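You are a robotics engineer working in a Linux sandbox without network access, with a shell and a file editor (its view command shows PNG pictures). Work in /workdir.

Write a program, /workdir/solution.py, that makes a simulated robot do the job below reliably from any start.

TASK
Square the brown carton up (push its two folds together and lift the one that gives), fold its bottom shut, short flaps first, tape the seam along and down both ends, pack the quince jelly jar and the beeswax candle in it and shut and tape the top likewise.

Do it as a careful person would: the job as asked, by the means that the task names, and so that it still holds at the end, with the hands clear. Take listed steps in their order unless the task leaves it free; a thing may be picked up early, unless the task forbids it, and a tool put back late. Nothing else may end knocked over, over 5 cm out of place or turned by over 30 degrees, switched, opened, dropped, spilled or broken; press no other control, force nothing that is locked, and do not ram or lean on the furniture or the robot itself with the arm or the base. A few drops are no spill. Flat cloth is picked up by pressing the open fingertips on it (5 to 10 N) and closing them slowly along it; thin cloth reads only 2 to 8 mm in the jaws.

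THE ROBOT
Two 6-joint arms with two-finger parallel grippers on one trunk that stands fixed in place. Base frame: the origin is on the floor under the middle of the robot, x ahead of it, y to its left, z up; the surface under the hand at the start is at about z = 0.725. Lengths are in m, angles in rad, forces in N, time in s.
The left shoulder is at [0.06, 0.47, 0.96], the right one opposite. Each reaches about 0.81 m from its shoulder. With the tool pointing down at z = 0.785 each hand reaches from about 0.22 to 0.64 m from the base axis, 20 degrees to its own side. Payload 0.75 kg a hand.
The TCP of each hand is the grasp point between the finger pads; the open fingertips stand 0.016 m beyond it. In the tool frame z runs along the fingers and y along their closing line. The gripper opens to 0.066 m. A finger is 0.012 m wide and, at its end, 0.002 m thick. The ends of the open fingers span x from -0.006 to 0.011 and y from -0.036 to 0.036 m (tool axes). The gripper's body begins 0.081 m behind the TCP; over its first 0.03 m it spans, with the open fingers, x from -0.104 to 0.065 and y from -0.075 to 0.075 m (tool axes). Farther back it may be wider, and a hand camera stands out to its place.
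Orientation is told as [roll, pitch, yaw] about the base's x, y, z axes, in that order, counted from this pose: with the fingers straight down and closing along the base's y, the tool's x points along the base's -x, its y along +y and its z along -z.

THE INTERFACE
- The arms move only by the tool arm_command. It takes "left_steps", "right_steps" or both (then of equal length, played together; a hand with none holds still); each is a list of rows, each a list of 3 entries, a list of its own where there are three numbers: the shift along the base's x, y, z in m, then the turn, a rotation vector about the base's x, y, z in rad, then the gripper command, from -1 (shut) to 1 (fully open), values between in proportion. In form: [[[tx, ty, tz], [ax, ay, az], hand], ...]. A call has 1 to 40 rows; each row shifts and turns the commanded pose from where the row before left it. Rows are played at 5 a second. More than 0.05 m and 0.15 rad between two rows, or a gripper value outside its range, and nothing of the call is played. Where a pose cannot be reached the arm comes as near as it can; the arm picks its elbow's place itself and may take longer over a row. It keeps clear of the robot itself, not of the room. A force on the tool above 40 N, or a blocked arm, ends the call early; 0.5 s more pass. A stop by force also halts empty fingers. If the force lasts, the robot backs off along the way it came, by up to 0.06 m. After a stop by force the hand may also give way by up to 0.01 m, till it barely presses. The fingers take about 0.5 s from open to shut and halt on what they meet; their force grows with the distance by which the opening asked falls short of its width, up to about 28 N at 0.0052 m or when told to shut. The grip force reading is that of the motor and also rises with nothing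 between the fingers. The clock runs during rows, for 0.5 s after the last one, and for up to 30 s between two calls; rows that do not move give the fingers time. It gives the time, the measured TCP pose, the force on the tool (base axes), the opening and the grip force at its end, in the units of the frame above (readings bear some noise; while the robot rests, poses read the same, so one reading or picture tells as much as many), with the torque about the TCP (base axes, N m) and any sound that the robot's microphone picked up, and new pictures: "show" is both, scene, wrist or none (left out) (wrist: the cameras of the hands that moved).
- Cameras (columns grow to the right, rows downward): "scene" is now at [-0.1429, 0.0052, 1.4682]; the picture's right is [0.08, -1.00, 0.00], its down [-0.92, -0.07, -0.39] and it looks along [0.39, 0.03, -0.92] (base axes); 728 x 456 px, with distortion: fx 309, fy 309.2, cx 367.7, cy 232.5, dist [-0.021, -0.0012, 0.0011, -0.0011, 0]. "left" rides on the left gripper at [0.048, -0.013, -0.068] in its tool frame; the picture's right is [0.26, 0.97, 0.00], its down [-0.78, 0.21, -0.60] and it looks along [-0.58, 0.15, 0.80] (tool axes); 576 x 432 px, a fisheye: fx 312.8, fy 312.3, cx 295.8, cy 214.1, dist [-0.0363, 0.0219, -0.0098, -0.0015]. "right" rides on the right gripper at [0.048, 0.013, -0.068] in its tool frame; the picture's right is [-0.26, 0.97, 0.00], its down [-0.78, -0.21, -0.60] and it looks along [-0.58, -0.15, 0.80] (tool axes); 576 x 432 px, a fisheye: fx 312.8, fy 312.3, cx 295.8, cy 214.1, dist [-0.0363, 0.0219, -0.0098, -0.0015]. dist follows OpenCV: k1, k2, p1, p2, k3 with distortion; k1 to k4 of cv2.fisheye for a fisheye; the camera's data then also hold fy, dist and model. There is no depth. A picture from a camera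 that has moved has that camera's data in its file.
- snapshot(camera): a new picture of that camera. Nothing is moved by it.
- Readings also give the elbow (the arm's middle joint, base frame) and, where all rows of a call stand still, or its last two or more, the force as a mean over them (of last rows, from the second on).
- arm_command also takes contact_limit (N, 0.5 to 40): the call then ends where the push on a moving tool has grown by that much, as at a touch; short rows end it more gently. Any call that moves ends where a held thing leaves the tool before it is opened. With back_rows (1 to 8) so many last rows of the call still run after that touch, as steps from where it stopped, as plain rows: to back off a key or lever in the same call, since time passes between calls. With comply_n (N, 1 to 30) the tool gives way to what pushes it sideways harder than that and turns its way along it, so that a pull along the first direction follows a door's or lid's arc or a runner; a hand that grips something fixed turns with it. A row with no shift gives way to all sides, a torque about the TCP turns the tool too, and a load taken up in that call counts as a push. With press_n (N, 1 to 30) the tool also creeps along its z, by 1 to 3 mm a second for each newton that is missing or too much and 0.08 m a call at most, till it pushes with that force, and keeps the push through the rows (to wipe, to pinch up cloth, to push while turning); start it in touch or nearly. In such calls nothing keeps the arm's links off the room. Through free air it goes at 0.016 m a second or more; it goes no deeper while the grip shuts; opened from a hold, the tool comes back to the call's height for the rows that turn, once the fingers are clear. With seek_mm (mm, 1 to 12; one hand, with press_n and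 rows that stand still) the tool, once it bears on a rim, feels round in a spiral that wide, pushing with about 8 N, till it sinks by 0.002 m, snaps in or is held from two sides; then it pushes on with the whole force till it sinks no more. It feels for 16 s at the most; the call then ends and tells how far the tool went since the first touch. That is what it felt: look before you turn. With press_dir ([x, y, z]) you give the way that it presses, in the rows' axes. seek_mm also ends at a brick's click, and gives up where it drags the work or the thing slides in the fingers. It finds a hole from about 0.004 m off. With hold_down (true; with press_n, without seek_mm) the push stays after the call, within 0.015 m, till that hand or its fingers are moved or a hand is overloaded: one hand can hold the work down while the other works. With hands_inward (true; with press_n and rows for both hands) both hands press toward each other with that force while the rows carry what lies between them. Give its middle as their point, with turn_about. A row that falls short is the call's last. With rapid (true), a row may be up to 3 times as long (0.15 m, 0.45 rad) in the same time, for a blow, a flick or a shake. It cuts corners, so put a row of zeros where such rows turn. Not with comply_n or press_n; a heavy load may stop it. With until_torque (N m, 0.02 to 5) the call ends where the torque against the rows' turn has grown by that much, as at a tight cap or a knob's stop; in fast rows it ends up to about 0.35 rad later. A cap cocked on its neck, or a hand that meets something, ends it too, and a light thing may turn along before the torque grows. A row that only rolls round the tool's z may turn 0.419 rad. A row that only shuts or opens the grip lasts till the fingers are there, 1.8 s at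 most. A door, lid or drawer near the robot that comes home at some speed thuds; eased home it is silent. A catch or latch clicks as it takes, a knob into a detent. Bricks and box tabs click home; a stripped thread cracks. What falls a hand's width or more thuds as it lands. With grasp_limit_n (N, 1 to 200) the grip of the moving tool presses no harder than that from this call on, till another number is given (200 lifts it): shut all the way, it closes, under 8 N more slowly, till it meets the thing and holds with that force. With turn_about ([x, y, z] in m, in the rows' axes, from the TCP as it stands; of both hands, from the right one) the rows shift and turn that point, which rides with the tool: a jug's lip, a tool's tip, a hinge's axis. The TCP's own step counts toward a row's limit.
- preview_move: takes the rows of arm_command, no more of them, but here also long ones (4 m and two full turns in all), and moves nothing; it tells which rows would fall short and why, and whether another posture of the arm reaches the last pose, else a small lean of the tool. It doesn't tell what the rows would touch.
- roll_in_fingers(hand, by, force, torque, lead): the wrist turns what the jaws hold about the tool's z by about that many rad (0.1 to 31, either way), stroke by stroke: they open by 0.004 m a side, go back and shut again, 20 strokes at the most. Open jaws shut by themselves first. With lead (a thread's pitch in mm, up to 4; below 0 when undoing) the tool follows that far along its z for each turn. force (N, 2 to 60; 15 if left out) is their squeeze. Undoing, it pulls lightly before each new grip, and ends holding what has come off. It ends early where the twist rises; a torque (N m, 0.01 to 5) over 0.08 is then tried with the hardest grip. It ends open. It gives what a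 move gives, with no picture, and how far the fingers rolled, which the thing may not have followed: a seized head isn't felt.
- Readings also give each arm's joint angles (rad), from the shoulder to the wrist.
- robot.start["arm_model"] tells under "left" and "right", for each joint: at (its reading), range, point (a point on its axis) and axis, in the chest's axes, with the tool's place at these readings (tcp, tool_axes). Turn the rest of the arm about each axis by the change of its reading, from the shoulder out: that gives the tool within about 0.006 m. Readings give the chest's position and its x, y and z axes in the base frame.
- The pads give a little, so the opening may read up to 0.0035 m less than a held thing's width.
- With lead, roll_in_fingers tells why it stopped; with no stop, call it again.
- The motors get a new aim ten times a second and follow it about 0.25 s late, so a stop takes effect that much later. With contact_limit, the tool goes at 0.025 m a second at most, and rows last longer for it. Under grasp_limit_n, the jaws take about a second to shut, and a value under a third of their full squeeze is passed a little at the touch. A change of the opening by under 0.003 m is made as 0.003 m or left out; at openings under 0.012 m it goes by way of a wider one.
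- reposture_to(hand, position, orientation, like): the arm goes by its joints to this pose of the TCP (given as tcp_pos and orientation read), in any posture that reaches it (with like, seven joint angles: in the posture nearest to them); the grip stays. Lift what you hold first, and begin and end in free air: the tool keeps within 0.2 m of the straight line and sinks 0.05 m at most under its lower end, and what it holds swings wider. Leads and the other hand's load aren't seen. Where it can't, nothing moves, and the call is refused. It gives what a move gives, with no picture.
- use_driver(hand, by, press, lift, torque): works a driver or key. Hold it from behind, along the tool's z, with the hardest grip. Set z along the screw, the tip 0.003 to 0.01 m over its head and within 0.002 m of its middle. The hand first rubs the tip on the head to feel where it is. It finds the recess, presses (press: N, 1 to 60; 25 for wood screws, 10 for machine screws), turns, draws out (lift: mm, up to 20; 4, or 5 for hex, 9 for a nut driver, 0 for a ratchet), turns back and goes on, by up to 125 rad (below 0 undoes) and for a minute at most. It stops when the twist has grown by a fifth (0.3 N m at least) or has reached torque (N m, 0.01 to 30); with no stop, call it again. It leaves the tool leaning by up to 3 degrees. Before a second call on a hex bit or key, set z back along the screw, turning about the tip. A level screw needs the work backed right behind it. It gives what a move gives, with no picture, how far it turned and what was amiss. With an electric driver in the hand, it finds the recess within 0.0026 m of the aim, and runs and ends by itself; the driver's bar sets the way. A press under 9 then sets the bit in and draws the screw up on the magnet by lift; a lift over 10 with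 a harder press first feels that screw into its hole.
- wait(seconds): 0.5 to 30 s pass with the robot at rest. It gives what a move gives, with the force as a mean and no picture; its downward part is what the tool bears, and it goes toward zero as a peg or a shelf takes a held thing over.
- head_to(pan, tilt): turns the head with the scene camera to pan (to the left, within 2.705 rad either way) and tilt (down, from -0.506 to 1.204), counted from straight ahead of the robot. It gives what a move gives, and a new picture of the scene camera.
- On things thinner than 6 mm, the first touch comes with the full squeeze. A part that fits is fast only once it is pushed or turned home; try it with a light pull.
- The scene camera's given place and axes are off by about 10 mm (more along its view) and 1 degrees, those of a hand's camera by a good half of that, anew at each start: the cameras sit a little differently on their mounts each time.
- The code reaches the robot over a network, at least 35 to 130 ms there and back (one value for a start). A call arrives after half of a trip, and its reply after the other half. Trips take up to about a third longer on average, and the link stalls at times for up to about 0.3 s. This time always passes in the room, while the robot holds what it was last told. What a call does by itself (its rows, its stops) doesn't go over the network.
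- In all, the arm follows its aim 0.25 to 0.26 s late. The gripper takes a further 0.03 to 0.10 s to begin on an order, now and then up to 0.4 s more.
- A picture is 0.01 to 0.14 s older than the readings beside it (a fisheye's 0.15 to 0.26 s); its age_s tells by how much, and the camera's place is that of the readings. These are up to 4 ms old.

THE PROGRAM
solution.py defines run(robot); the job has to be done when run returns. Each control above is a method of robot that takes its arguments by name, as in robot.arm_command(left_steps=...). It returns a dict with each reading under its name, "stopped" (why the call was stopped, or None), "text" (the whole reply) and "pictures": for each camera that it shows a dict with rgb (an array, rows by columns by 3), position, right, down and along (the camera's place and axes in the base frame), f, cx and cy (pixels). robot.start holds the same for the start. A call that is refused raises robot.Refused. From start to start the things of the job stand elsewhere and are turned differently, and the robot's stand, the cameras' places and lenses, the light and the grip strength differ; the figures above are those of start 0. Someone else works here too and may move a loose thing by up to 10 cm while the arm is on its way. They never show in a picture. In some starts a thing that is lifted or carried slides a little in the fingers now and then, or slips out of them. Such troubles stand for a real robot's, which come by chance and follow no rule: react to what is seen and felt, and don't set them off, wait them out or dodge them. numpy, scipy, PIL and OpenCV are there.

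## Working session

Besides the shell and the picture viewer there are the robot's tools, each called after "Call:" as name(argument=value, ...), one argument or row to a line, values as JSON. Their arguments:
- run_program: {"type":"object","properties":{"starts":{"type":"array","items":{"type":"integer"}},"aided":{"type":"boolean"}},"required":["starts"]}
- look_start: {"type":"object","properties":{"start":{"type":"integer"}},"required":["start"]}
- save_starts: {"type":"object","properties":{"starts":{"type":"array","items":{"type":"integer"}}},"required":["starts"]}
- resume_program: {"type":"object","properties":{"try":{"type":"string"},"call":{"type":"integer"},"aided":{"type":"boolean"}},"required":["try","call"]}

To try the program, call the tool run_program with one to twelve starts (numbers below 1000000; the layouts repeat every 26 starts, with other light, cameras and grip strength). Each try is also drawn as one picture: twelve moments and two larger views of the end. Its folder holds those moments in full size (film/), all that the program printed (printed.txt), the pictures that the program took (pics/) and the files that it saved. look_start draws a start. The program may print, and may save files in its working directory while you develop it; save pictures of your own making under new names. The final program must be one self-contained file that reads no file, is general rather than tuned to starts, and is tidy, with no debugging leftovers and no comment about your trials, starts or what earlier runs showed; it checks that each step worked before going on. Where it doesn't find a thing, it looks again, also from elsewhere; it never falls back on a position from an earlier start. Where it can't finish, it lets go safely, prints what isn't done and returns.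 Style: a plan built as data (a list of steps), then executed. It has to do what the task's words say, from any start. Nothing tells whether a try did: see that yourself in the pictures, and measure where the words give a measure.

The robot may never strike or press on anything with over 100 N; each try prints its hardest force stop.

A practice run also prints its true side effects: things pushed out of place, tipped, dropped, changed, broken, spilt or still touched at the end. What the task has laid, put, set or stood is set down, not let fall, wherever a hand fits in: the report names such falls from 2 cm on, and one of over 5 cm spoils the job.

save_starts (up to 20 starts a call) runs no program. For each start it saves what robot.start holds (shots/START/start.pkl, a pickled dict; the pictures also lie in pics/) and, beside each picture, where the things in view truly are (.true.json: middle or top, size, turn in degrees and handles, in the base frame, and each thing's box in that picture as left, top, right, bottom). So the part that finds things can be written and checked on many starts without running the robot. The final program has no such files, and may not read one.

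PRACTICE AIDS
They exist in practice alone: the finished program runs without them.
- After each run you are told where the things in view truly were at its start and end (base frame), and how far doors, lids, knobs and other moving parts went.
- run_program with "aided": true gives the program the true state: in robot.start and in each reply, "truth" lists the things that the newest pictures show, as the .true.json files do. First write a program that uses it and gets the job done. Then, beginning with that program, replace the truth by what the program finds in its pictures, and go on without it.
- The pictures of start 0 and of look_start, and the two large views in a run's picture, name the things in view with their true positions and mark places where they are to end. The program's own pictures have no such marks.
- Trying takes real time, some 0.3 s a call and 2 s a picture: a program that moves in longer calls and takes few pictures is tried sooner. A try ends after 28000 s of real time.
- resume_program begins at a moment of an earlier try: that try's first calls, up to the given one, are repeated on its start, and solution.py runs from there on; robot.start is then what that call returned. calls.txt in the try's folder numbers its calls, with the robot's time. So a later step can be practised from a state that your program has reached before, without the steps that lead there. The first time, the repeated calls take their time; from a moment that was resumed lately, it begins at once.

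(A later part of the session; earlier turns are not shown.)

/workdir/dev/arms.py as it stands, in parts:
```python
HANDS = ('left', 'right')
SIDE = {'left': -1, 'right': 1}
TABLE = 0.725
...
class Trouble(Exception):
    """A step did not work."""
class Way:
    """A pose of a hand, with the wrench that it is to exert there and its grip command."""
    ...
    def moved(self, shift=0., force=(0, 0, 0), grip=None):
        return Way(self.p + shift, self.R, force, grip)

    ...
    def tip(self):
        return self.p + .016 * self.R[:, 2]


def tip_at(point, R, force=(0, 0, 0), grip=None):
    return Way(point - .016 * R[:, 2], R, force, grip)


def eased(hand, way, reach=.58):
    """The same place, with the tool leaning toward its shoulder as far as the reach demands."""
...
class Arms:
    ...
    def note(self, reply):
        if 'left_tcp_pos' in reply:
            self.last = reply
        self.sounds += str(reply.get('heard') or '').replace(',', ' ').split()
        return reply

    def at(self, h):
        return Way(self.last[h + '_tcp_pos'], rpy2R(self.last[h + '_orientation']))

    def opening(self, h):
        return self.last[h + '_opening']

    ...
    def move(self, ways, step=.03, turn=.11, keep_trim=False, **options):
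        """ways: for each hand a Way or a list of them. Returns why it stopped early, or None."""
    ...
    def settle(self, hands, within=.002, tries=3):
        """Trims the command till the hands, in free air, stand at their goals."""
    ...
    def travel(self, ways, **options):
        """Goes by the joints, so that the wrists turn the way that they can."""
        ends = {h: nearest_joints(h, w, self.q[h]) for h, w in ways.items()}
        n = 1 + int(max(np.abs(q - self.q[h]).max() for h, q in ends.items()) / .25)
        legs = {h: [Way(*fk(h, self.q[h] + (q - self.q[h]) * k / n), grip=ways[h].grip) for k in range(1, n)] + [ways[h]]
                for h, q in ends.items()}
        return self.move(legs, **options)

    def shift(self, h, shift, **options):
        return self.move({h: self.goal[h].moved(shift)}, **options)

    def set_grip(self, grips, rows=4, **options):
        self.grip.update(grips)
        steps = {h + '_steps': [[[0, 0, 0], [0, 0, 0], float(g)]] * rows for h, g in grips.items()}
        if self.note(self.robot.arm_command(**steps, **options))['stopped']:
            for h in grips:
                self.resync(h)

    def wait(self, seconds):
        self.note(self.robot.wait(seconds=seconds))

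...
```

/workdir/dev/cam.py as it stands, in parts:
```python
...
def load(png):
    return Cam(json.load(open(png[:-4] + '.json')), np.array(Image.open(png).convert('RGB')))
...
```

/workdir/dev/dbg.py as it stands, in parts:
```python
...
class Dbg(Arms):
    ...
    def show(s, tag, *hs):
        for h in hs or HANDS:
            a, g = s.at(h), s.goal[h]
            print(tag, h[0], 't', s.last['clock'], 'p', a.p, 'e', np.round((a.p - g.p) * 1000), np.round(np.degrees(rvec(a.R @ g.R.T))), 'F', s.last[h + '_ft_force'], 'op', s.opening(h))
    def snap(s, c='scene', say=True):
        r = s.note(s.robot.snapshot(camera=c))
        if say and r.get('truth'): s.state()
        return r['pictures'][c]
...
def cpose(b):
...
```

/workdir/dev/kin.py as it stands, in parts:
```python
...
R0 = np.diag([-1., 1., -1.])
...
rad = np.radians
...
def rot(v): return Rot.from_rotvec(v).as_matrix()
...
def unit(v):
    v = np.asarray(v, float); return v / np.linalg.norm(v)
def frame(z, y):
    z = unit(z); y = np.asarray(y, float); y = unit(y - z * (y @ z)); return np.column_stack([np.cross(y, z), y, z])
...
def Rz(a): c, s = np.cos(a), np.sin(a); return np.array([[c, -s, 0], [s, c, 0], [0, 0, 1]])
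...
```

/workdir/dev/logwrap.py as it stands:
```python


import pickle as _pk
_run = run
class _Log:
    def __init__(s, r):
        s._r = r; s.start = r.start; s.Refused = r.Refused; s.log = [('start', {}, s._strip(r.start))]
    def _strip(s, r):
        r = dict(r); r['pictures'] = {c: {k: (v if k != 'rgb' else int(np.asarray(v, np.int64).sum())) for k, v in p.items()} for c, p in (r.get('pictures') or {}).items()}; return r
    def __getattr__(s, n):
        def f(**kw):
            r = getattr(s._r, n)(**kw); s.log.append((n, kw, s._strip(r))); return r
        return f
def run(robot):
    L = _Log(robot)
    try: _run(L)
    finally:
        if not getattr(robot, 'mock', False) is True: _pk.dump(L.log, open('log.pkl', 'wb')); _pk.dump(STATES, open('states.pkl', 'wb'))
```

```bash
cd /workdir/dev; cat > model.py <<'E'


LONG, WIDE, WALL, FLAP, CARD = .2, .129, .101, .066, .0035
BOARD_X = .2
HEIGHT = {'inverted': FLAP + WALL / 2, 'upright': .002 + WALL / 2}


def heading(yaw):
    return np.array([np.cos(yaw), np.sin(yaw), 0.])


def wrapped(angle):
    return (angle + np.pi) % (2 * np.pi) - np.pi


class Carton:
    """The carton lying, inverted or upright: its middle c, the way u of its long walls, d of its short walls
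    and t of the end that is worked on. flaps: how far that end's left, right, near and far flaps are folded."""

    def __init__(self, stance, x, y, yaw, angle=np.pi / 2, flaps=(0, 0, 0, 0), taped=False):
        self.stance, self.x, self.y, self.yaw, self.angle = stance, x, y, yaw, angle
        self.flaps, self.taped = np.array(flaps, float), taped
        self.u = heading(yaw)
        if stance == 'lying':
            self.d, self.t = np.cos(angle) * self.u + np.sin(angle) * Z, np.cross(self.u, Z)
            self.c = np.array([x, y, TABLE + CARD / 2 + WIDE / 2 * np.sin(angle)])
        else:
            self.d, self.t = heading(yaw + angle), Z
            self.c = np.array([x, y, TABLE + HEIGHT[stance]])
        self.top = self.c + WALL / 2 * self.t

    def but(self, **changes):
        names = 'stance', 'x', 'y', 'yaw', 'angle', 'flaps', 'taped'
        return Carton(**{**{name: getattr(self, name) for name in names}, **changes})

    def toward(self, other, k):
        return self.but(**{n: getattr(self, n) + k * (getattr(other, n) - getattr(self, n)) for n in ('x', 'y', 'yaw', 'angle')})

    def off(self, other):
        return np.linalg.norm(self.c - other.c) + .1 * abs(self.yaw - other.yaw)

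    def fold(self, hand):
        return self.c + SIDE[hand] * (LONG / 2 * self.u + WIDE / 2 * self.d)
E
cat > truth.py <<'E'
def rect_pts(c, size, yaw):
    A = Rz(rad(yaw)); g = np.array(np.meshgrid(np.linspace(-.5, .5, 30) * size[0], np.linspace(-.5, .5, 30) * size[1], [0])).reshape(3, -1).T
    return (np.array(c) + g @ A.T)[:, :2]
class Eyes:
    def __init__(s, arms): s.b = arms
    @property
    def mock(s): return getattr(s.b.robot._r, 'mock', 0) is True
    def begin(s): s.b.note(s.b.robot.head_to(pan=0., tilt=.95))
    def carton(s, prior, **kw):
        b = s.b
        if s.mock and prior is not None and getattr(s, 'began', 0): c = prior
        else:
            b.snap(); c0, C, th = cpose(b); u, t = C[:, 0], C[:, 1]; d = np.cos(th) * u + np.sin(th) * C[:, 2]
            if prior is None: prior = Carton('lying', 0, 0, -np.pi / 2); s.began = 1
            if u @ prior.u < 0: u = -u
            if d @ (Z if prior.stance == 'lying' else prior.d) < 0: d = -d
            end = 'top' if t @ prior.t > 0 else 'bottom'
            if abs(t @ prior.t) < .7: print('WRONG STANCE', t); raise Trouble('stance')
            g = lambda k, i: rad(b.now[f'{k} {end} flap']['now']) if f'{k} {end} flap' in b.now else prior.flaps[i]
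            sh = ('left', 'right') if C[:, 0] @ u > 0 else ('right', 'left'); lo = ('front', 'back') if C[:, 2] @ d > 0 else ('back', 'front')
            c = prior.but(x=c0[0], y=c0[1], yaw=np.arctan2(u[1], u[0]), angle=np.arccos(u @ d), flaps=[g(k, i) for i, k in enumerate(sh + lo)])
            print('   carton', c.stance, c0, 'yaw %.1f angle %.1f' % (np.degrees(c.yaw), np.degrees(c.angle)), np.degrees(c.flaps).round())
        return c
    def gun(s):
        if not s.mock: s.b.snap(say=False)
        g = s.b.T.get('green tape gun') or {'handles': [[.27, -.38, .754]], 'yaw': 0}
        A = Rz(rad(g['yaw'])); return np.array(g['handles'][0]) + A @ [.234, -.034, 0], rad(g['yaw'])
    def item(s, name):
        if not s.mock: s.b.snap(say=False)
        return np.array(s.b.T[name]['centre'])
    def clutter(s):
        T = s.b.T; o, yaw = s.gun(); a = np.linspace(0, 2 * np.pi, 24); ring = np.c_[np.cos(a), np.sin(a)]
        l = T.get('carton leaflet') or {'centre': [.7, 0, 0], 'size': [.42, .193], 'yaw': -90}
        leaf = rect_pts(l['centre'], l['size'], l['yaw']); tray = rect_pts(T['gift tray']['centre'], T['gift tray']['size'], T['gift tray']['yaw'])
        g = np.vstack([[-.11, .058] + .055 * ring, .012 * ring, np.linspace([-.295, .045], [-.17, .045], 10), np.linspace([-.07, .09], [-.01, .026], 8)])
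        tall = np.vstack([leaf, o[:2] + g @ Rz(yaw)[:2, :2].T] + [T[n]['centre'][:2] + .025 * ring for n in ('quince jelly jar', 'beeswax candle')])
        return np.vstack([tall, tray]), tall
E
cat > job1.py <<'E'


REST = {h: Way([.35, -SIDE[h] * .42, .98], R0) for h in HANDS}


def squaring_room(flat, low, tall):
    """The room round the flat carton, and the room for the hands at its folds."""
    rim = [(a, b) for a in np.linspace(-.168, .168, 17) for b in (-.117, .117)]
    rim += [(a, b) for a in (-.168, .168) for b in np.linspace(-.1, .1, 11)]
    hands = [(a, b) for a in (-.2, -.23, -.26, -.295) for b in (-.03, 0, .03)] + [(a, b) for a in (.2, .235) for b in (-.02, .02)]
    axes = np.array([flat.u, flat.t])[:, :2]
    return low.query(flat.c[:2] + np.array(rim) @ axes)[0].min(), tall.query(flat.c[:2] + np.array(hands) @ axes)[0].min()


def squaring_place(flat, low, tall):
    """Where the flat carton has room to be squared and then taken by its near flaps."""
    low, tall = cKDTree(low), cKDTree(tall)
    ranked = []
    for x in np.arange(.38, .475, .01):
        for y in np.arange(-.08, .045, .01):
            for yaw in rad(np.arange(-115, -64, 5)):
                place = flat.but(x=x, y=y, yaw=yaw)
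                rim, hands = squaring_room(place, low, tall)
                nearest = x - .045 * np.cos(yaw) - .1 * abs(np.cos(yaw))
                cost = 10 * max(0, .015 - rim) + 10 * max(0, .025 - hands) + max(0, .44 - nearest) + .05 * flat.off(place)
                ranked.append((cost, len(ranked), place))
    at_start = squaring_room(flat, low, tall)[0]

    def with_the_way(entry):
        rim = min(squaring_room(flat.toward(entry[2], k), low, tall)[0] for k in (.2, .4, .6, .8))
        return entry[0] + 5 * max(0, min(.012, at_start) - rim)
    return min(sorted(ranked)[:60], key=with_the_way)[2]
E
cat > t9.py <<'E'
import json
from scipy.spatial import cKDTree
for f in ('kin', 'arms', 'dbg', 'model', 'truth', 'job1'): exec(open(f + '.py').read())
class B: pass
for i in range(26):
    b = B(); b.T = {}; b.robot = B(); b.robot._r = B(); b.robot._r.mock = True
    for c in ('scene','left','right'):
        for t in json.load(open(f'../shots/{i}/pics/000_{c}.true.json'))['things']: b.T[t['name']] = t
    c = b.T['brown carton']; p = np.array(c['centre']) + .0645 * heading(rad(c['yaw'])); flat = Carton('lying', p[0], p[1], rad(c['yaw']), rad(2))
    low, tall = Eyes(b).clutter(); g = squaring_place(flat, low, tall); L, T = cKDTree(low), cKDTree(tall)
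    print(i, flat.c[:2], c['yaw'], np.round(squaring_room(flat, L, T), 3), '->', g.c[:2], np.degrees(g.yaw).round(), np.round(squaring_room(g, L, T), 3), 'way', min(squaring_room(flat.toward(g, k), L, T)[0] for k in np.linspace(0, 1, 9)).round(3))
E
time python3 t9.py
```

```text
0 [ 0.371 -0.057] -75.0 [0.057 0.011] -> [ 0.44 -0.02] -90.0 [0.047 0.025] way 0.047
1 [ 0.396 -0.003] -83.0 [0.072 0.009] -> [ 0.44 -0.02] -90.0 [0.076 0.034] way 0.072
2 [ 0.375 -0.032] -120.0 [0.044 0.055] -> [ 0.44 -0.03] -90.0 [0.047 0.03 ] way 0.04
3 [ 0.423 -0.   ] -72.0 [0.012 0.011] -> [ 0.47 -0.05] -80.0 [0.066 0.031] way 0.012
4 [ 0.353 -0.02 ] -124.0 [0.036 0.061] -> [0.46 0.01] -105.0 [0.018 0.026] way 0.018
5 [ 0.358 -0.003] -75.0 [0.019 0.019] -> [ 0.44 -0.05] -90.0 [0.047 0.031] way 0.019
6 [ 0.373 -0.018] -118.0 [0.025 0.053] -> [ 0.46 -0.02] -110.0 [0.036 0.027] way 0.025
7 [ 0.396 -0.014] -94.0 [0.047 0.003] -> [ 0.45 -0.05] -95.0 [0.022 0.025] way 0.022
8 [ 0.402 -0.006] -76.0 [0.036 0.001] -> [ 0.44 -0.04] -90.0 [0.047 0.029] way 0.036
9 [0.437 0.008] -56.0 [0.002 0.019] -> [ 0.45 -0.05] -85.0 [0.022 0.026] way 0.0
10 [ 0.365 -0.04 ] -69.0 [0.042 0.046] -> [ 0.45 -0.06] -90.0 [0.037 0.026] way 0.037
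11 [ 0.371 -0.052] -116.0 [0.004 0.049] -> [ 0.41 -0.02] -110.0 [0.022 0.029] way 0.004
12 [ 0.399 -0.031] -97.0 [0.058 0.004] -> [ 0.46 -0.03] -90.0 [0.027 0.025] way 0.027
13 [ 0.403 -0.019] -80.0 [0.029 0.006] -> [ 0.46 -0.06] -80.0 [0.014 0.029] way 0.014
14 [ 0.388 -0.024] -112.0 [0.026 0.028] -> [ 0.46 -0.05] -90.0 [0.027 0.025] way 0.026
15 [ 0.382 -0.025] -114.0 [0.047 0.051] -> [ 0.44 -0.02] -90.0 [0.047 0.026] way 0.043
16 [ 0.381 -0.051] -62.0 [0.067 0.079] -> [ 0.44 -0.05] -90.0 [0.068 0.038] way 0.067
17 [0.338 0.01 ] -119.0 [0.037 0.017] -> [ 0.46 -0.03] -85.0 [0.014 0.025] way 0.014
18 [ 0.42  -0.026] -83.0 [0.04  0.002] -> [ 0.44 -0.04] -90.0 [0.047 0.028] way 0.04
19 [ 0.356 -0.026] -110.0 [0.004 0.024] -> [ 0.41 -0.01] -115.0 [0.017 0.042] way 0.004
20 [ 0.339 -0.014] -112.0 [0.048 0.01 ] -> [ 0.46 -0.02] -110.0 [0.022 0.056] way 0.022
21 [ 0.333 -0.025] -122.0 [0.015 0.017] -> [ 0.47 -0.  ] -95.0 [0.023 0.016] way 0.011
22 [0.379 0.01 ] -69.0 [0.022 0.004] -> [0.42 0.01] -115.0 [0.018 0.029] way 0.018
23 [ 0.425 -0.055] -76.0 [0.056 0.051] -> [ 0.44 -0.05] -90.0 [0.08  0.025] way 0.056
24 [ 0.418 -0.005] -85.0 [0.052 0.004] -> [ 0.46 -0.03] -85.0 [0.014 0.024] way 0.014
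25 [ 0.376 -0.057] -123.0 [0.042 0.069] -> [ 0.45 -0.05] -100.0 [0.03  0.027] way 0.03
real	0m8.018s
user	0m7.741s
sys	0m0.140s
```

```bash
cd /workdir/dev; python3 - <<'E'
s=open('arms.py').read()
s=s.replace("""    def set_grip(self""","""    def touch(self, h, depth):
        \"\"\"Lowers the hand till it meets something, and tells where its fingertips were then.\"\"\"
        if not self.shift(h, -depth * Z, step=.004, contact_limit=4):
            raise Trouble(f'the {h} hand felt nothing beneath it')
        return self.at(h).tip

    def set_grip(self""")
open('arms.py','w').write(s)
E
cat > job2.py <<'E'


def leaning(lean, toward, closing):
    """A tool that points down, and by lean toward a level direction."""
    return frame(np.sin(lean) * toward - np.cos(lean) * Z, closing)


class Job:
    def __init__(self, robot):
        self.arms = Dbg(robot)
        self.eyes = Eyes(self.arms)
        self.carton = None

    def rest(self, hands=HANDS):
        arms = self.arms
        arms.move({h: eased(h, arms.goal[h].moved(max(0, .97 - arms.goal[h].p[2]) * Z)) for h in hands})
        arms.travel({h: REST[h] for h in hands})

    def look(self, **changes):
        self.carton = self.eyes.carton(self.carton and self.carton.but(**changes))
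        return self.carton

    def hover(self, poses):
        """Brings the hands to poses(carton), and follows if the carton has been moved meanwhile."""
        for _ in range(4):
            before = self.carton
            self.arms.travel(poses(before))
            if self.look().off(before) < .012:
                return self.carton
        raise Trouble('the carton does not stay in one place')

    def begin(self):
        self.rest()
        self.eyes.begin()
        self.look()

    def drag_flat(self, place):
        arms = self.arms

        def on(flat, h, z, force=(0, 0, 0)):
            return tip_at(np.r_[(flat.c + SIDE[h] * .1 * flat.u)[:2], z], frame(-Z, -flat.u), force, -1)
        flat = self.hover(lambda flat: {h: on(flat, h, TABLE + .1) for h in HANDS})
        arms.place({h: on(flat, h, TABLE + .028) for h in HANDS}, .003)
        level = {h: arms.touch(h, .035)[2] for h in HANDS}
        pull = {h: 2.5 * unit(on(place, h, 0).p - on(flat, h, 0).p + 1e-6) for h in HANDS}
        arms.move({h: [on(flat, h, level[h], -6 * Z)] + [on(flat.toward(place, k), h, level[h], pull[h] - 6 * Z) for k in np.linspace(.05, 1, 6)]
                   + [on(place, h, level[h], -4 * Z), on(place, h, level[h] + .01), on(place, h, TABLE + .1)] for h in HANDS}, step=.012, turn=.06)
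        self.look(x=place.x, y=place.y, yaw=place.yaw)

    def push_folds(self, lifts):
        """Pushes the two folds together and lifts the right one. lifts: the fingertips' heights over the table."""
        arms = self.arms

        def poke(flat, h, point, force=(0, 0, 0)):
            R = leaning(rad(33 if h == 'left' else 18), -SIDE[h] * flat.u, -flat.u)
            return tip_at(point, R, force, -1) if h == 'left' else tip_at(point + .033 * R[:, 1], R, force, 1)

        def beside(flat, h, out, z):
            return np.r_[(flat.fold(h) + SIDE[h] * out * flat.u)[:2], z]
        flat = self.hover(lambda flat: {h: poke(flat, h, beside(flat, h, .012, TABLE + .11)) for h in HANDS})
        u = flat.u
        arms.place({h: poke(flat, h, beside(flat, h, .014, TABLE + .018)) for h in HANDS}, .003, step=.02)
        level = {}
        for h in HANDS:
            above = arms.goal[h].tip[2] - (TABLE + .018)
            level[h] = arms.touch(h, .035)[2] - above + lifts[h]
        print(level)
        arms.place({h: poke(flat, h, beside(flat, h, .012, level[h])) for h in HANDS}, .001, step=.005); arms.show('ready')
        for force in (0, 5):
            arms.move({h: poke(flat, h, beside(flat, h, 0, level[h]), -SIDE[h] * force * u) for h in HANDS}, step=.004)
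        arms.show('pressed')
        tips = lambda: {h: arms.at(h).tip - (h == 'right') * .033 * arms.at(h).R[:, 1] for h in HANDS}
        start = tips()
        span = np.linalg.norm(start['right'] - start['left']); print('span', span)

        def raised(angle, force):
            lift = WIDE * ((np.cos(angle) - 1) * u + (np.sin(angle) - .035) * Z)
            along = unit(LONG * u + WIDE * (np.cos(angle) * u + np.sin(angle) * Z))
            return {'left': poke(flat, 'left', np.r_[start['left'][:2], level['left']], force * u),
                    'right': poke(flat, 'right', np.r_[start['right'][:2], level['right']] + lift, -force * along)}
        gave = False
        if abs(span - LONG - WIDE) < .016:
            for stage in ((7, 18), (14, 16), (25, 8), (35, 6)):
                arms.move(raised(rad(stage[0]), stage[1]), step=.008); arms.show(str(stage)); arms.snap()
            now = tips()
            gave = span - np.linalg.norm(now['right'] - now['left']) > .008; print('gave', span - np.linalg.norm(now['right'] - now['left']))
        if gave:
            arms.move(in_turn([raised(rad(a), 5) for a in (45, 58, 70, 82, 94)]), step=.008); arms.show('up'); arms.snap()
            arms.move(in_turn([raised(rad(80), 2), raised(rad(65), 0)]), step=.008)
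        else:
            arms.move(raised(rad(2), 2), step=.008)
        arms.move({h: [arms.goal[h].moved(SIDE[h] * .015 * u), arms.goal[h].moved(SIDE[h] * .02 * u + .1 * Z)] for h in HANDS}, step=.015)
        self.look(angle=rad(62) if gave else flat.angle)

    def square(self):
        for left, right in ((.0035, .0085), (.002, .0085), (.0035, .0105), (.005, .007), (.002, .0065), (.005, .0105)):
            if self.carton.angle > rad(45):
                break
            for _ in range(3):
                place = squaring_place(self.carton, *self.eyes.clutter())
                if self.carton.off(place) < .014:
                    break
                self.drag_flat(place)
            self.push_folds({'left': left, 'right': right})
        if self.carton.angle <= rad(45):
            raise Trouble('the carton would not open')

    def nudge(self, place):
        """Pushes the lying carton by the near edge of its upper flap."""
        arms = self.arms

        def behind(tube, h, gap, up=0.):
            edge = tube.c + WIDE / 2 * tube.d + (WALL / 2 + FLAP + .01 + gap) * tube.t + SIDE[h] * .085 * tube.u
            return tip_at(edge + (up - .015) * Z, frame(-Z, -tube.u), grip=-1)
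        tube = self.hover(lambda tube: {h: behind(tube, h, .015, .06) for h in HANDS})
        arms.place({h: behind(tube, h, .015) for h in HANDS}, .004)
        arms.move({h: [behind(tube.toward(place, k), h, 0) for k in np.linspace(0, 1, 5)] + [behind(place, h, .015), behind(place, h, .015, .06)]
                   for h in HANDS}, step=.01, turn=.06)
        self.look(x=place.x, y=place.y, yaw=place.yaw)

    def stand(self, stance, place=(.33, 0.)):
        """Takes the lying carton by its near short flaps and stands it on its far end."""
        arms = self.arms
        for _ in range(3):
            tube = self.carton
            if tube.x - .1 * abs(np.cos(tube.yaw)) > .425:
                break
            self.nudge(tube.but(x=max(.445, tube.x + .02), yaw=-np.pi / 2))

        def pinch(tube, h, back, grip=None, c=None, turn=0.):
            R = leaning(rad(50), -tube.t, -tube.u)
            p = SIDE[h] * (LONG + CARD) / 2 * tube.u + .088 * tube.t - .005 * tube.d - back * R[:, 2]
            A = rot(-turn * tube.u)
            return Way((tube.c if c is None else c) + A @ p, A @ R, grip=grip)
        self.rest()
        tube = self.hover(lambda tube: {h: pinch(tube, h, .06, 1).moved(.08 * Z, grip=1) for h in HANDS})
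        arms.place({h: pinch(tube, h, .05) for h in HANDS}, .003)
        arms.place({h: pinch(tube, h, 0) for h in HANDS}, .003, step=.015)
        arms.set_grip({h: -1 for h in HANDS}, 6); arms.show('pinch'); arms.snap()
        if not all(.001 < arms.opening(h) < .008 for h in HANDS) and not self.eyes.mock:
            raise Trouble('the flaps were missed')
        goal = Carton(stance, *place, -np.pi / 2)
        square = tube.but(angle=np.pi / 2)

        def carried(k, z):
            return {h: pinch(square.toward(square.but(yaw=goal.yaw), k), h, 0, None, np.r_[(tube.c + k * (goal.c - tube.c))[:2], z], k * np.pi / 2)
                    for h in HANDS}
        high = TABLE + .155
        arms.move(in_turn([carried(0, square.c[2] + .03)] + [carried(k, min(high, square.c[2] + .04 + .2 * k)) for k in np.linspace(.1, 1, 10)]), step=.012, turn=.06)
        arms.settle(HANDS, .003); arms.show('turned'); arms.snap()
        arms.move(carried(1, goal.c[2] - .004), step=.008); arms.show('down'); arms.snap()
        arms.set_grip({h: .3 for h in HANDS})
        arms.move({h: eased(h, arms.goal[h].moved(.06 * Z - .02 * arms.goal[h].R[:, 2])) for h in HANDS}, step=.015)
        self.carton = goal
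        self.look()


def in_turn(stages):
    """From a list of poses for both hands to a list of poses for each."""
    return {h: [stage[h] for stage in stages] for h in stages[0]}
E
cat > r1.py <<'E'
def run(robot):
    j = Job(robot); j.begin(); j.square(); j.stand('inverted'); j.rest(); j.arms.wait(10); j.look()
E
cat > mk.sh <<'E'
#!/bin/bash
cd /workdir/dev; (echo "from scipy.spatial import cKDTree"; cat kin.py arms.py dbg.py "$@" logwrap.py) > ../solution.py
E
./mk.sh model.py truth.py job1.py job2.py r1.py; sed -i 's/        gave = False/        gave = self.eyes.mock/' job2.py;  ./mk.sh model.py truth.py job1.py job2.py r1.py; python3 mock.py ../shots/0 | cut -c1-200 | tail -30
```

```text
   TRUE wall 2 b[0 ? 0 0] t[0 ? 0 0] ton [0.354, 0.005, 0.727] y-75.0 t0
   carton lying [ 0.37  -0.057  0.731] yaw -75.5 angle 2.0 [0. 0. 0. 0.]Traceback (most recent call last):
  File "/workdir/dev/mock.py", line 70, in <module>
    runpy.run_path('/workdir/solution.py')['run'](Mock(sys.argv[1], int(sys.argv[2]) if len(sys.argv) > 2 else None))
    ~~~~~~~~~~~~~~~~~~~~~~~~~~~~~~~~~~~~~~~~~~~~~^^^^^^^^^^^^^^^^^^^^^^^^^^^^^^^^^^^^^^^^^^^^^^^^^^^^^^^^^^^^^^^^^^^^
  File "/workdir/solution.py", line 586, in run
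    try: _run(L)
         ~~~~^^^
  File "/workdir/solution.py", line 570, in run
    j = Job(robot); j.begin(); j.square(); j.stand('inverted'); j.rest(); j.arms.wait(10); j.look()
                               ~~~~~~~~^^
  File "/workdir/solution.py", line 511, in square
    self.drag_flat(place)
    ~~~~~~~~~~~~~~^^^^^^^
  File "/workdir/solution.py", line 452, in drag_flat
    level = {h: arms.touch(h, .035)[2] for h in HANDS}
                ~~~~~~~~~~^^^^^^^^^
  File "/workdir/solution.py", line 218, in touch
    raise Trouble(f'the {h} hand felt nothing beneath it')
<run_path>.Trouble: the left hand felt nothing beneath it
```

```bash
cd /workdir/dev; ls -lt | head -40; cat mk.sh; cat kin.py; cat arms.py
```

```text
total 372
-rw-r--r-- 1 agent agent  8369 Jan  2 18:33 job2.py
-rwxr-xr-x 1 agent agent   132 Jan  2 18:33 mk.sh
-rw-r--r-- 1 agent agent   116 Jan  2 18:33 r1.py
-rw-r--r-- 1 agent agent  8312 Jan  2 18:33 arms.py
-rw-r--r-- 1 agent agent   891 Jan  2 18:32 t9.py
-rw-r--r-- 1 agent agent  1634 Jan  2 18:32 job1.py
-rw-r--r-- 1 agent agent  2638 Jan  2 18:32 truth.py
-rw-r--r-- 1 agent agent  1737 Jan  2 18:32 model.py
-rw-r--r-- 1 agent agent  2604 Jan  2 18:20 e45.py
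-rw-r--r-- 1 agent agent  3587 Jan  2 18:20 dbg.py
-rw-r--r-- 1 agent agent   617 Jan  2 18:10 e44.py
-rw-r--r-- 1 agent agent 13213 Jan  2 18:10 ord.py
-rw-r--r-- 1 agent agent   545 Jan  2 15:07 e43.py
-rw-r--r-- 1 agent agent  2367 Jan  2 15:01 e42.py
-rw-r--r-- 1 agent agent  1363 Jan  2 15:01 tape.py
-rw-r--r-- 1 agent agent    11 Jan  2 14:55 md.py
-rw-r--r-- 1 agent agent   764 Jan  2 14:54 e41.py
-rw-r--r-- 1 agent agent  4257 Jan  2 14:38 gun2.py
-rw-r--r-- 1 agent agent   413 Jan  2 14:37 rips.py
-rw-r--r-- 1 agent agent   522 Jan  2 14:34 e40.py
-rw-r--r-- 1 agent agent   791 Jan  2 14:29 e39.py
-rw-r--r-- 1 agent agent  1954 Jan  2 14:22 e38.py
-rw-r--r-- 1 agent agent   735 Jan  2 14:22 t8.py
-rw-r--r-- 1 agent agent   137 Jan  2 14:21 t7.py
-rw-r--r-- 1 agent agent  1559 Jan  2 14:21 e37.py
-rw-r--r-- 1 agent agent   380 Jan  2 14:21 res.py
-rw-r--r-- 1 agent agent   731 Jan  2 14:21 logwrap.py
-rw-r--r-- 1 agent agent   343 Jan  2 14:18 order.py
-rw-r--r-- 1 agent agent   724 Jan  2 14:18 e36.py
-rw-r--r-- 1 agent agent   803 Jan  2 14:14 e35.py
-rw-r--r-- 1 agent agent   274 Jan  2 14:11 e34.py
-rw-r--r-- 1 agent agent   806 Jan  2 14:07 lg.py
-rw-r--r-- 1 agent agent  1277 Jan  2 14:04 e33.py
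-rw-r--r-- 1 agent agent  5281 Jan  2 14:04 box.py
-rw-r--r-- 1 agent agent  4516 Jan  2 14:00 mock.py
-rw-r--r-- 1 agent agent  1553 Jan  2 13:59 e32.py
-rw-r--r-- 1 agent agent  1794 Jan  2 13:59 e31.py
-rw-r--r-- 1 agent agent   616 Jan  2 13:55 e30.py
-rw-r--r-- 1 agent agent  1420 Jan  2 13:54 t6.py
#!/bin/bash
cd /workdir/dev; (echo "from scipy.spatial import cKDTree"; cat kin.py arms.py dbg.py "$@" logwrap.py) > ../solution.py
import numpy as np
from scipy.spatial.transform import Rotation as Rot
R0 = np.diag([-1., 1., -1.])
X, Y, Z = np.eye(3)
rad = np.radians
def rpy2R(o): return Rot.from_euler('xyz', o).as_matrix() @ R0
def R2rpy(R): return Rot.from_matrix(R @ R0.T).as_euler('xyz')
def rot(v): return Rot.from_rotvec(v).as_matrix()
def rvec(R): return Rot.from_matrix(R).as_rotvec()
def unit(v):
    v = np.asarray(v, float); return v / np.linalg.norm(v)
def frame(z, y):
    z = unit(z); y = np.asarray(y, float); y = unit(y - z * (y @ z)); return np.column_stack([np.cross(y, z), y, z])
SH = {'left': np.array([0.06, 0.47, 0.96]), 'right': np.array([0.06, -0.47, 0.96])}
LIM = np.array([[-3.054, 3.054], [-1.815, 1.2217], [0.035, 3.1067], [-3.054, 3.054], [-1.8326, 2.199], [-3.054, 3.054]])
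def Ry(a): c, s = np.cos(a), np.sin(a); return np.array([[c, 0, s], [0, 1, 0], [-s, 0, c]])
def Rz(a): c, s = np.cos(a), np.sin(a); return np.array([[c, -s, 0], [s, c, 0], [0, 0, 1]])
def Rx(a): c, s = np.cos(a), np.sin(a); return np.array([[1, 0, 0], [0, c, -s], [0, s, c]])
def fk(h, q, full=False):
    g = 1 if h == 'right' else -1
    A = Rz(g * q[0]); B = A @ Ry(q[1]); el = SH[h] + B @ [0.06, 0, 0.3]
    C = B @ Ry(q[2]); D = C @ Rz(g * q[3]); wr = el + C @ [0, 0, 0.3]
    E = D @ Ry(q[4]); F = E @ Rz(g * q[5]); p = wr + F @ [0, 0, 0.2]
    if full: return p, F, [SH[h], SH[h], el, el, wr, wr], [g * Z, A[:, 1], A[:, 1], g * C[:, 2], D[:, 1], g * E[:, 2]]
    return p, F
def ik(h, p, R):
    g = 1 if h == 'right' else -1
    w = np.asarray(p) - 0.2 * R[:, 2] - SH[h]
    a = np.arctan2(w[1], w[0]); r = np.hypot(w[0], w[1]); d = np.linalg.norm(w); l1 = np.hypot(.06, .3); off = np.arctan2(.06, .3)
    c = (d * d - l1 * l1 - .09) / (2 * l1 * .3)
    if abs(c) > 1: return []
    e = np.arccos(c); q2 = np.arctan2(r, w[2]) - np.arctan2(.3 * np.sin(e), l1 + .3 * np.cos(e)) - off; q3 = e + off
    M = (Rz(a) @ Ry(q2 + q3)).T @ R
    out = []
    for s in (1, -1):
        q5 = s * np.arccos(np.clip(M[2, 2], -1, 1)); q4 = np.arctan2(s * M[1, 2], s * M[0, 2]); q6 = np.arctan2(s * M[2, 1], -s * M[2, 0])
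        out.append(np.array([g * a, q2, q3, g * q4, q5, g * q6]))
    return out
def margin(q): return np.min(np.minimum(q - LIM[:, 0], LIM[:, 1] - q))
def joints(L, h): return np.delete(np.array(L[h + '_joint angles']), 2)
KP = np.array([70., 250, 250, 80, 120, 15])
def jac(h, q):
    p, F, pts, axs = fk(h, q, True)
    return np.array([np.r_[np.cross(a, p - o), a] for o, a in zip(pts, axs)]).T
HANDS = ('left', 'right')
SIDE = {'left': -1, 'right': 1}
TABLE = 0.725
DRAG = np.array([.001, .012, .008, .003, .004, .005])
NO_FORCE = np.zeros(6)


class Trouble(Exception):
    """A step did not work."""


class Way:
    """A pose of a hand, with the wrench that it is to exert there and its grip command."""

    def __init__(self, p, R, force=(0, 0, 0), grip=None, torque=(0, 0, 0)):
        self.p, self.R, self.grip = np.array(p, float), R, grip
        self.wrench = np.r_[force, torque].astype(float)

    def moved(self, shift=0., force=(0, 0, 0), grip=None):
        return Way(self.p + shift, self.R, force, grip)

    def toward(self, other, k):
        mix = self.wrench + k * (other.wrench - self.wrench)
        R = rot(k * rvec(other.R @ self.R.T)) @ self.R
        return Way(self.p + k * (other.p - self.p), R, mix[:3], other.grip, mix[3:])

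    @property
    def tip(self):
        return self.p + .016 * self.R[:, 2]


def tip_at(point, R, force=(0, 0, 0), grip=None):
    return Way(point - .016 * R[:, 2], R, force, grip)


def eased(hand, way, reach=.58):
    """The same place, with the tool leaning toward its shoulder as far as the reach demands."""
    R = way.R
    for _ in range(90):
        wrist = way.tip - .216 * R[:, 2] - SH[hand]
        if np.linalg.norm(wrist) <= reach:
            break
        R = rot(.015 * unit(np.cross(R[:, 2], wrist))) @ R
    return Way(way.tip - .016 * R[:, 2], R, way.wrench[:3], way.grip, way.wrench[3:])


def nearest_joints(hand, way, near):
    options = [q for q in ik(hand, way.p, way.R) if margin(q) > 0]
    if not options:
        raise Trouble(f'the {hand} hand cannot reach {np.round(way.p, 3)}')
    return min(options, key=lambda q: np.abs(q - near).sum())


class Arms:
    """Moves the hands along poses, leading the soft joints by their friction and their load."""

    def __init__(self, robot):
        self.robot, self.last, self.sounds = robot, robot.start, []
        self.order, self.goal, self.q, self.lead, self.trim, self.grip, self.load = {}, {}, {}, {}, {}, {}, {}
        for h in HANDS:
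            self.load[h] = None
            self.grip[h] = -1. if self.last[h + '_grasp_force'] > 5 else float(np.clip(self.opening(h) / .033 - 1, -1, 1))
            self.resync(h)

    def note(self, reply):
        if 'left_tcp_pos' in reply:
            self.last = reply
        self.sounds += str(reply.get('heard') or '').replace(',', ' ').split()
        return reply

    def at(self, h):
        return Way(self.last[h + '_tcp_pos'], rpy2R(self.last[h + '_orientation']))

    def opening(self, h):
        return self.last[h + '_opening']

    def force(self, h):
        return np.array(self.last[h + '_ft_force'])

    def resync(self, h, order=None):
        """Starts afresh from where the hand stands."""
        at = self.at(h)
        self.order[h] = order or at
        self.goal[h], self.q[h], self.lead[h], self.trim[h] = at, joints(self.last, h), np.zeros(6), np.zeros(6)

    def absorb_trim(self, h):
        """Keeps a share of the last trim for good: it tells of an offset of the commanded pose."""
        d = .6 * self.trim[h]
        self.order[h] = Way(self.order[h].p - d[:3], rot(-d[3:]) @ self.order[h].R)
        self.trim[h] = np.zeros(6)

    def row(self, h, way):
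        q = nearest_joints(h, way, self.q[h])
        if np.abs(q - self.q[h]).max() > .8:
            raise Trouble(f'the {h} wrist would have to flip at {np.round(way.p, 3)}')
        self.lead[h] = np.clip(self.lead[h] + 8 * (q - self.q[h]), -DRAG, DRAG)
        wrench = way.wrench.copy()
        if self.load[h] is not None:
            weight, centre = self.load[h]
            wrench += weight * np.r_[Z, np.cross(way.R @ centre, Z)]
        J = jac(h, q)
        d = self.trim[h] + J @ (self.lead[h] + J.T @ wrench / KP)
        shift = clipped(way.p + d[:3] - self.order[h].p, .0495)
        turn = clipped(rvec(rot(d[3:]) @ way.R @ self.order[h].R.T), .149)
        self.order[h] = Way(self.order[h].p + shift, rot(turn) @ self.order[h].R)
        self.goal[h], self.q[h] = way, q
        if way.grip is not None:
            self.grip[h] = float(way.grip)
        return [shift.tolist(), turn.tolist(), self.grip[h]]

    def move(self, ways, step=.03, turn=.11, keep_trim=False, **options):
        """ways: for each hand a Way or a list of them. Returns why it stopped early, or None."""
        ways = {h: [self.goal[h]] + (w if isinstance(w, list) else [w]) for h, w in ways.items()}
        fine = {h: [] for h in ways}
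        for legs in zip(*[zip(w, w[1:]) for w in ways.values()]):
            n = max(max(np.linalg.norm(b.p - a.p) / step, np.linalg.norm(rvec(b.R @ a.R.T)) / turn,
                        np.linalg.norm(b.wrench[:3] - a.wrench[:3]) / (400 * step)) for a, b in legs)
            n = max(1, int(np.ceil(n - 1e-6)))
            for h, (a, b) in zip(ways, legs):
                fine[h] += [a.toward(b, k / n) for k in range(1, n + 1)]
        for h in ways:
            q = self.q[h]
            for way in fine[h]:
                q = nearest_joints(h, way, q)
            if not keep_trim:
                self.absorb_trim(h)
        count = len(fine[h])
        for i in range(0, count, 40):
            rows = {h + '_steps': [self.row(h, way) for way in fine[h][i:i + 40]] for h in ways}
            reply = self.note(self.robot.arm_command(**rows, **options))
            why = reply['stopped'] or ('out of reach' if 'out of reach' in reply['text'] else None)
            if why:
                for h in ways:
                    self.resync(h)
                return why
        return None

    def settle(self, hands, within=.002, tries=3):
        """Trims the command till the hands, in free air, stand at their goals."""
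        for _ in range(tries):
            off = [h for h in hands if np.linalg.norm(self.at(h).p - self.goal[h].p) > within]
            if not off:
                return
            for h in off:
                at, goal, J = self.at(h), self.goal[h], jac(h, self.q[h])
                miss = np.r_[clipped(goal.p - at.p, .015), clipped(rvec(goal.R @ at.R.T), .06)]
                turn = np.linalg.solve(J.T @ J + 1e-4 * np.eye(6), J.T @ miss)
                back = (turn * self.lead[h] < 0) & (np.abs(turn) > .002)
                self.lead[h] = np.where(back, .3 * self.lead[h], self.lead[h])
                self.trim[h] = self.trim[h] + .9 * miss
            self.move({h: self.goal[h] for h in off}, keep_trim=True)

    def place(self, ways, within=.002, **options):
        why = self.move(ways, **options)
        if not why:
            self.settle(ways, within)
        return why

    def travel(self, ways, **options):
        """Goes by the joints, so that the wrists turn the way that they can."""
        ends = {h: nearest_joints(h, w, self.q[h]) for h, w in ways.items()}
        n = 1 + int(max(np.abs(q - self.q[h]).max() for h, q in ends.items()) / .25)
        legs = {h: [Way(*fk(h, self.q[h] + (q - self.q[h]) * k / n), grip=ways[h].grip) for k in range(1, n)] + [ways[h]]
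                for h, q in ends.items()}
        return self.move(legs, **options)

    def shift(self, h, shift, **options):
        return self.move({h: self.goal[h].moved(shift)}, **options)

    def touch(self, h, depth):
        """Lowers the hand till it meets something, and tells where its fingertips were then."""
        if not self.shift(h, -depth * Z, step=.004, contact_limit=4):
            raise Trouble(f'the {h} hand felt nothing beneath it')
        return self.at(h).tip

    def set_grip(self, grips, rows=4, **options):
        self.grip.update(grips)
        steps = {h + '_steps': [[[0, 0, 0], [0, 0, 0], float(g)]] * rows for h, g in grips.items()}
        if self.note(self.robot.arm_command(**steps, **options))['stopped']:
            for h in grips:
                self.resync(h)

    def wait(self, seconds):
        self.note(self.robot.wait(seconds=seconds))

    def reposture(self, h, way, branch):
        q = ik(h, way.p, way.R)[0 if branch > 0 else 1]
        self.note(self.robot.reposture_to(hand=h, position=way.p.tolist(), orientation=R2rpy(way.R).tolist(), like=np.insert(q, 2, 0).tolist()))
        self.resync(h, way.moved())


def clipped(v, limit):
    return v * min(1., limit / max(np.linalg.norm(v), 1e-9))
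```

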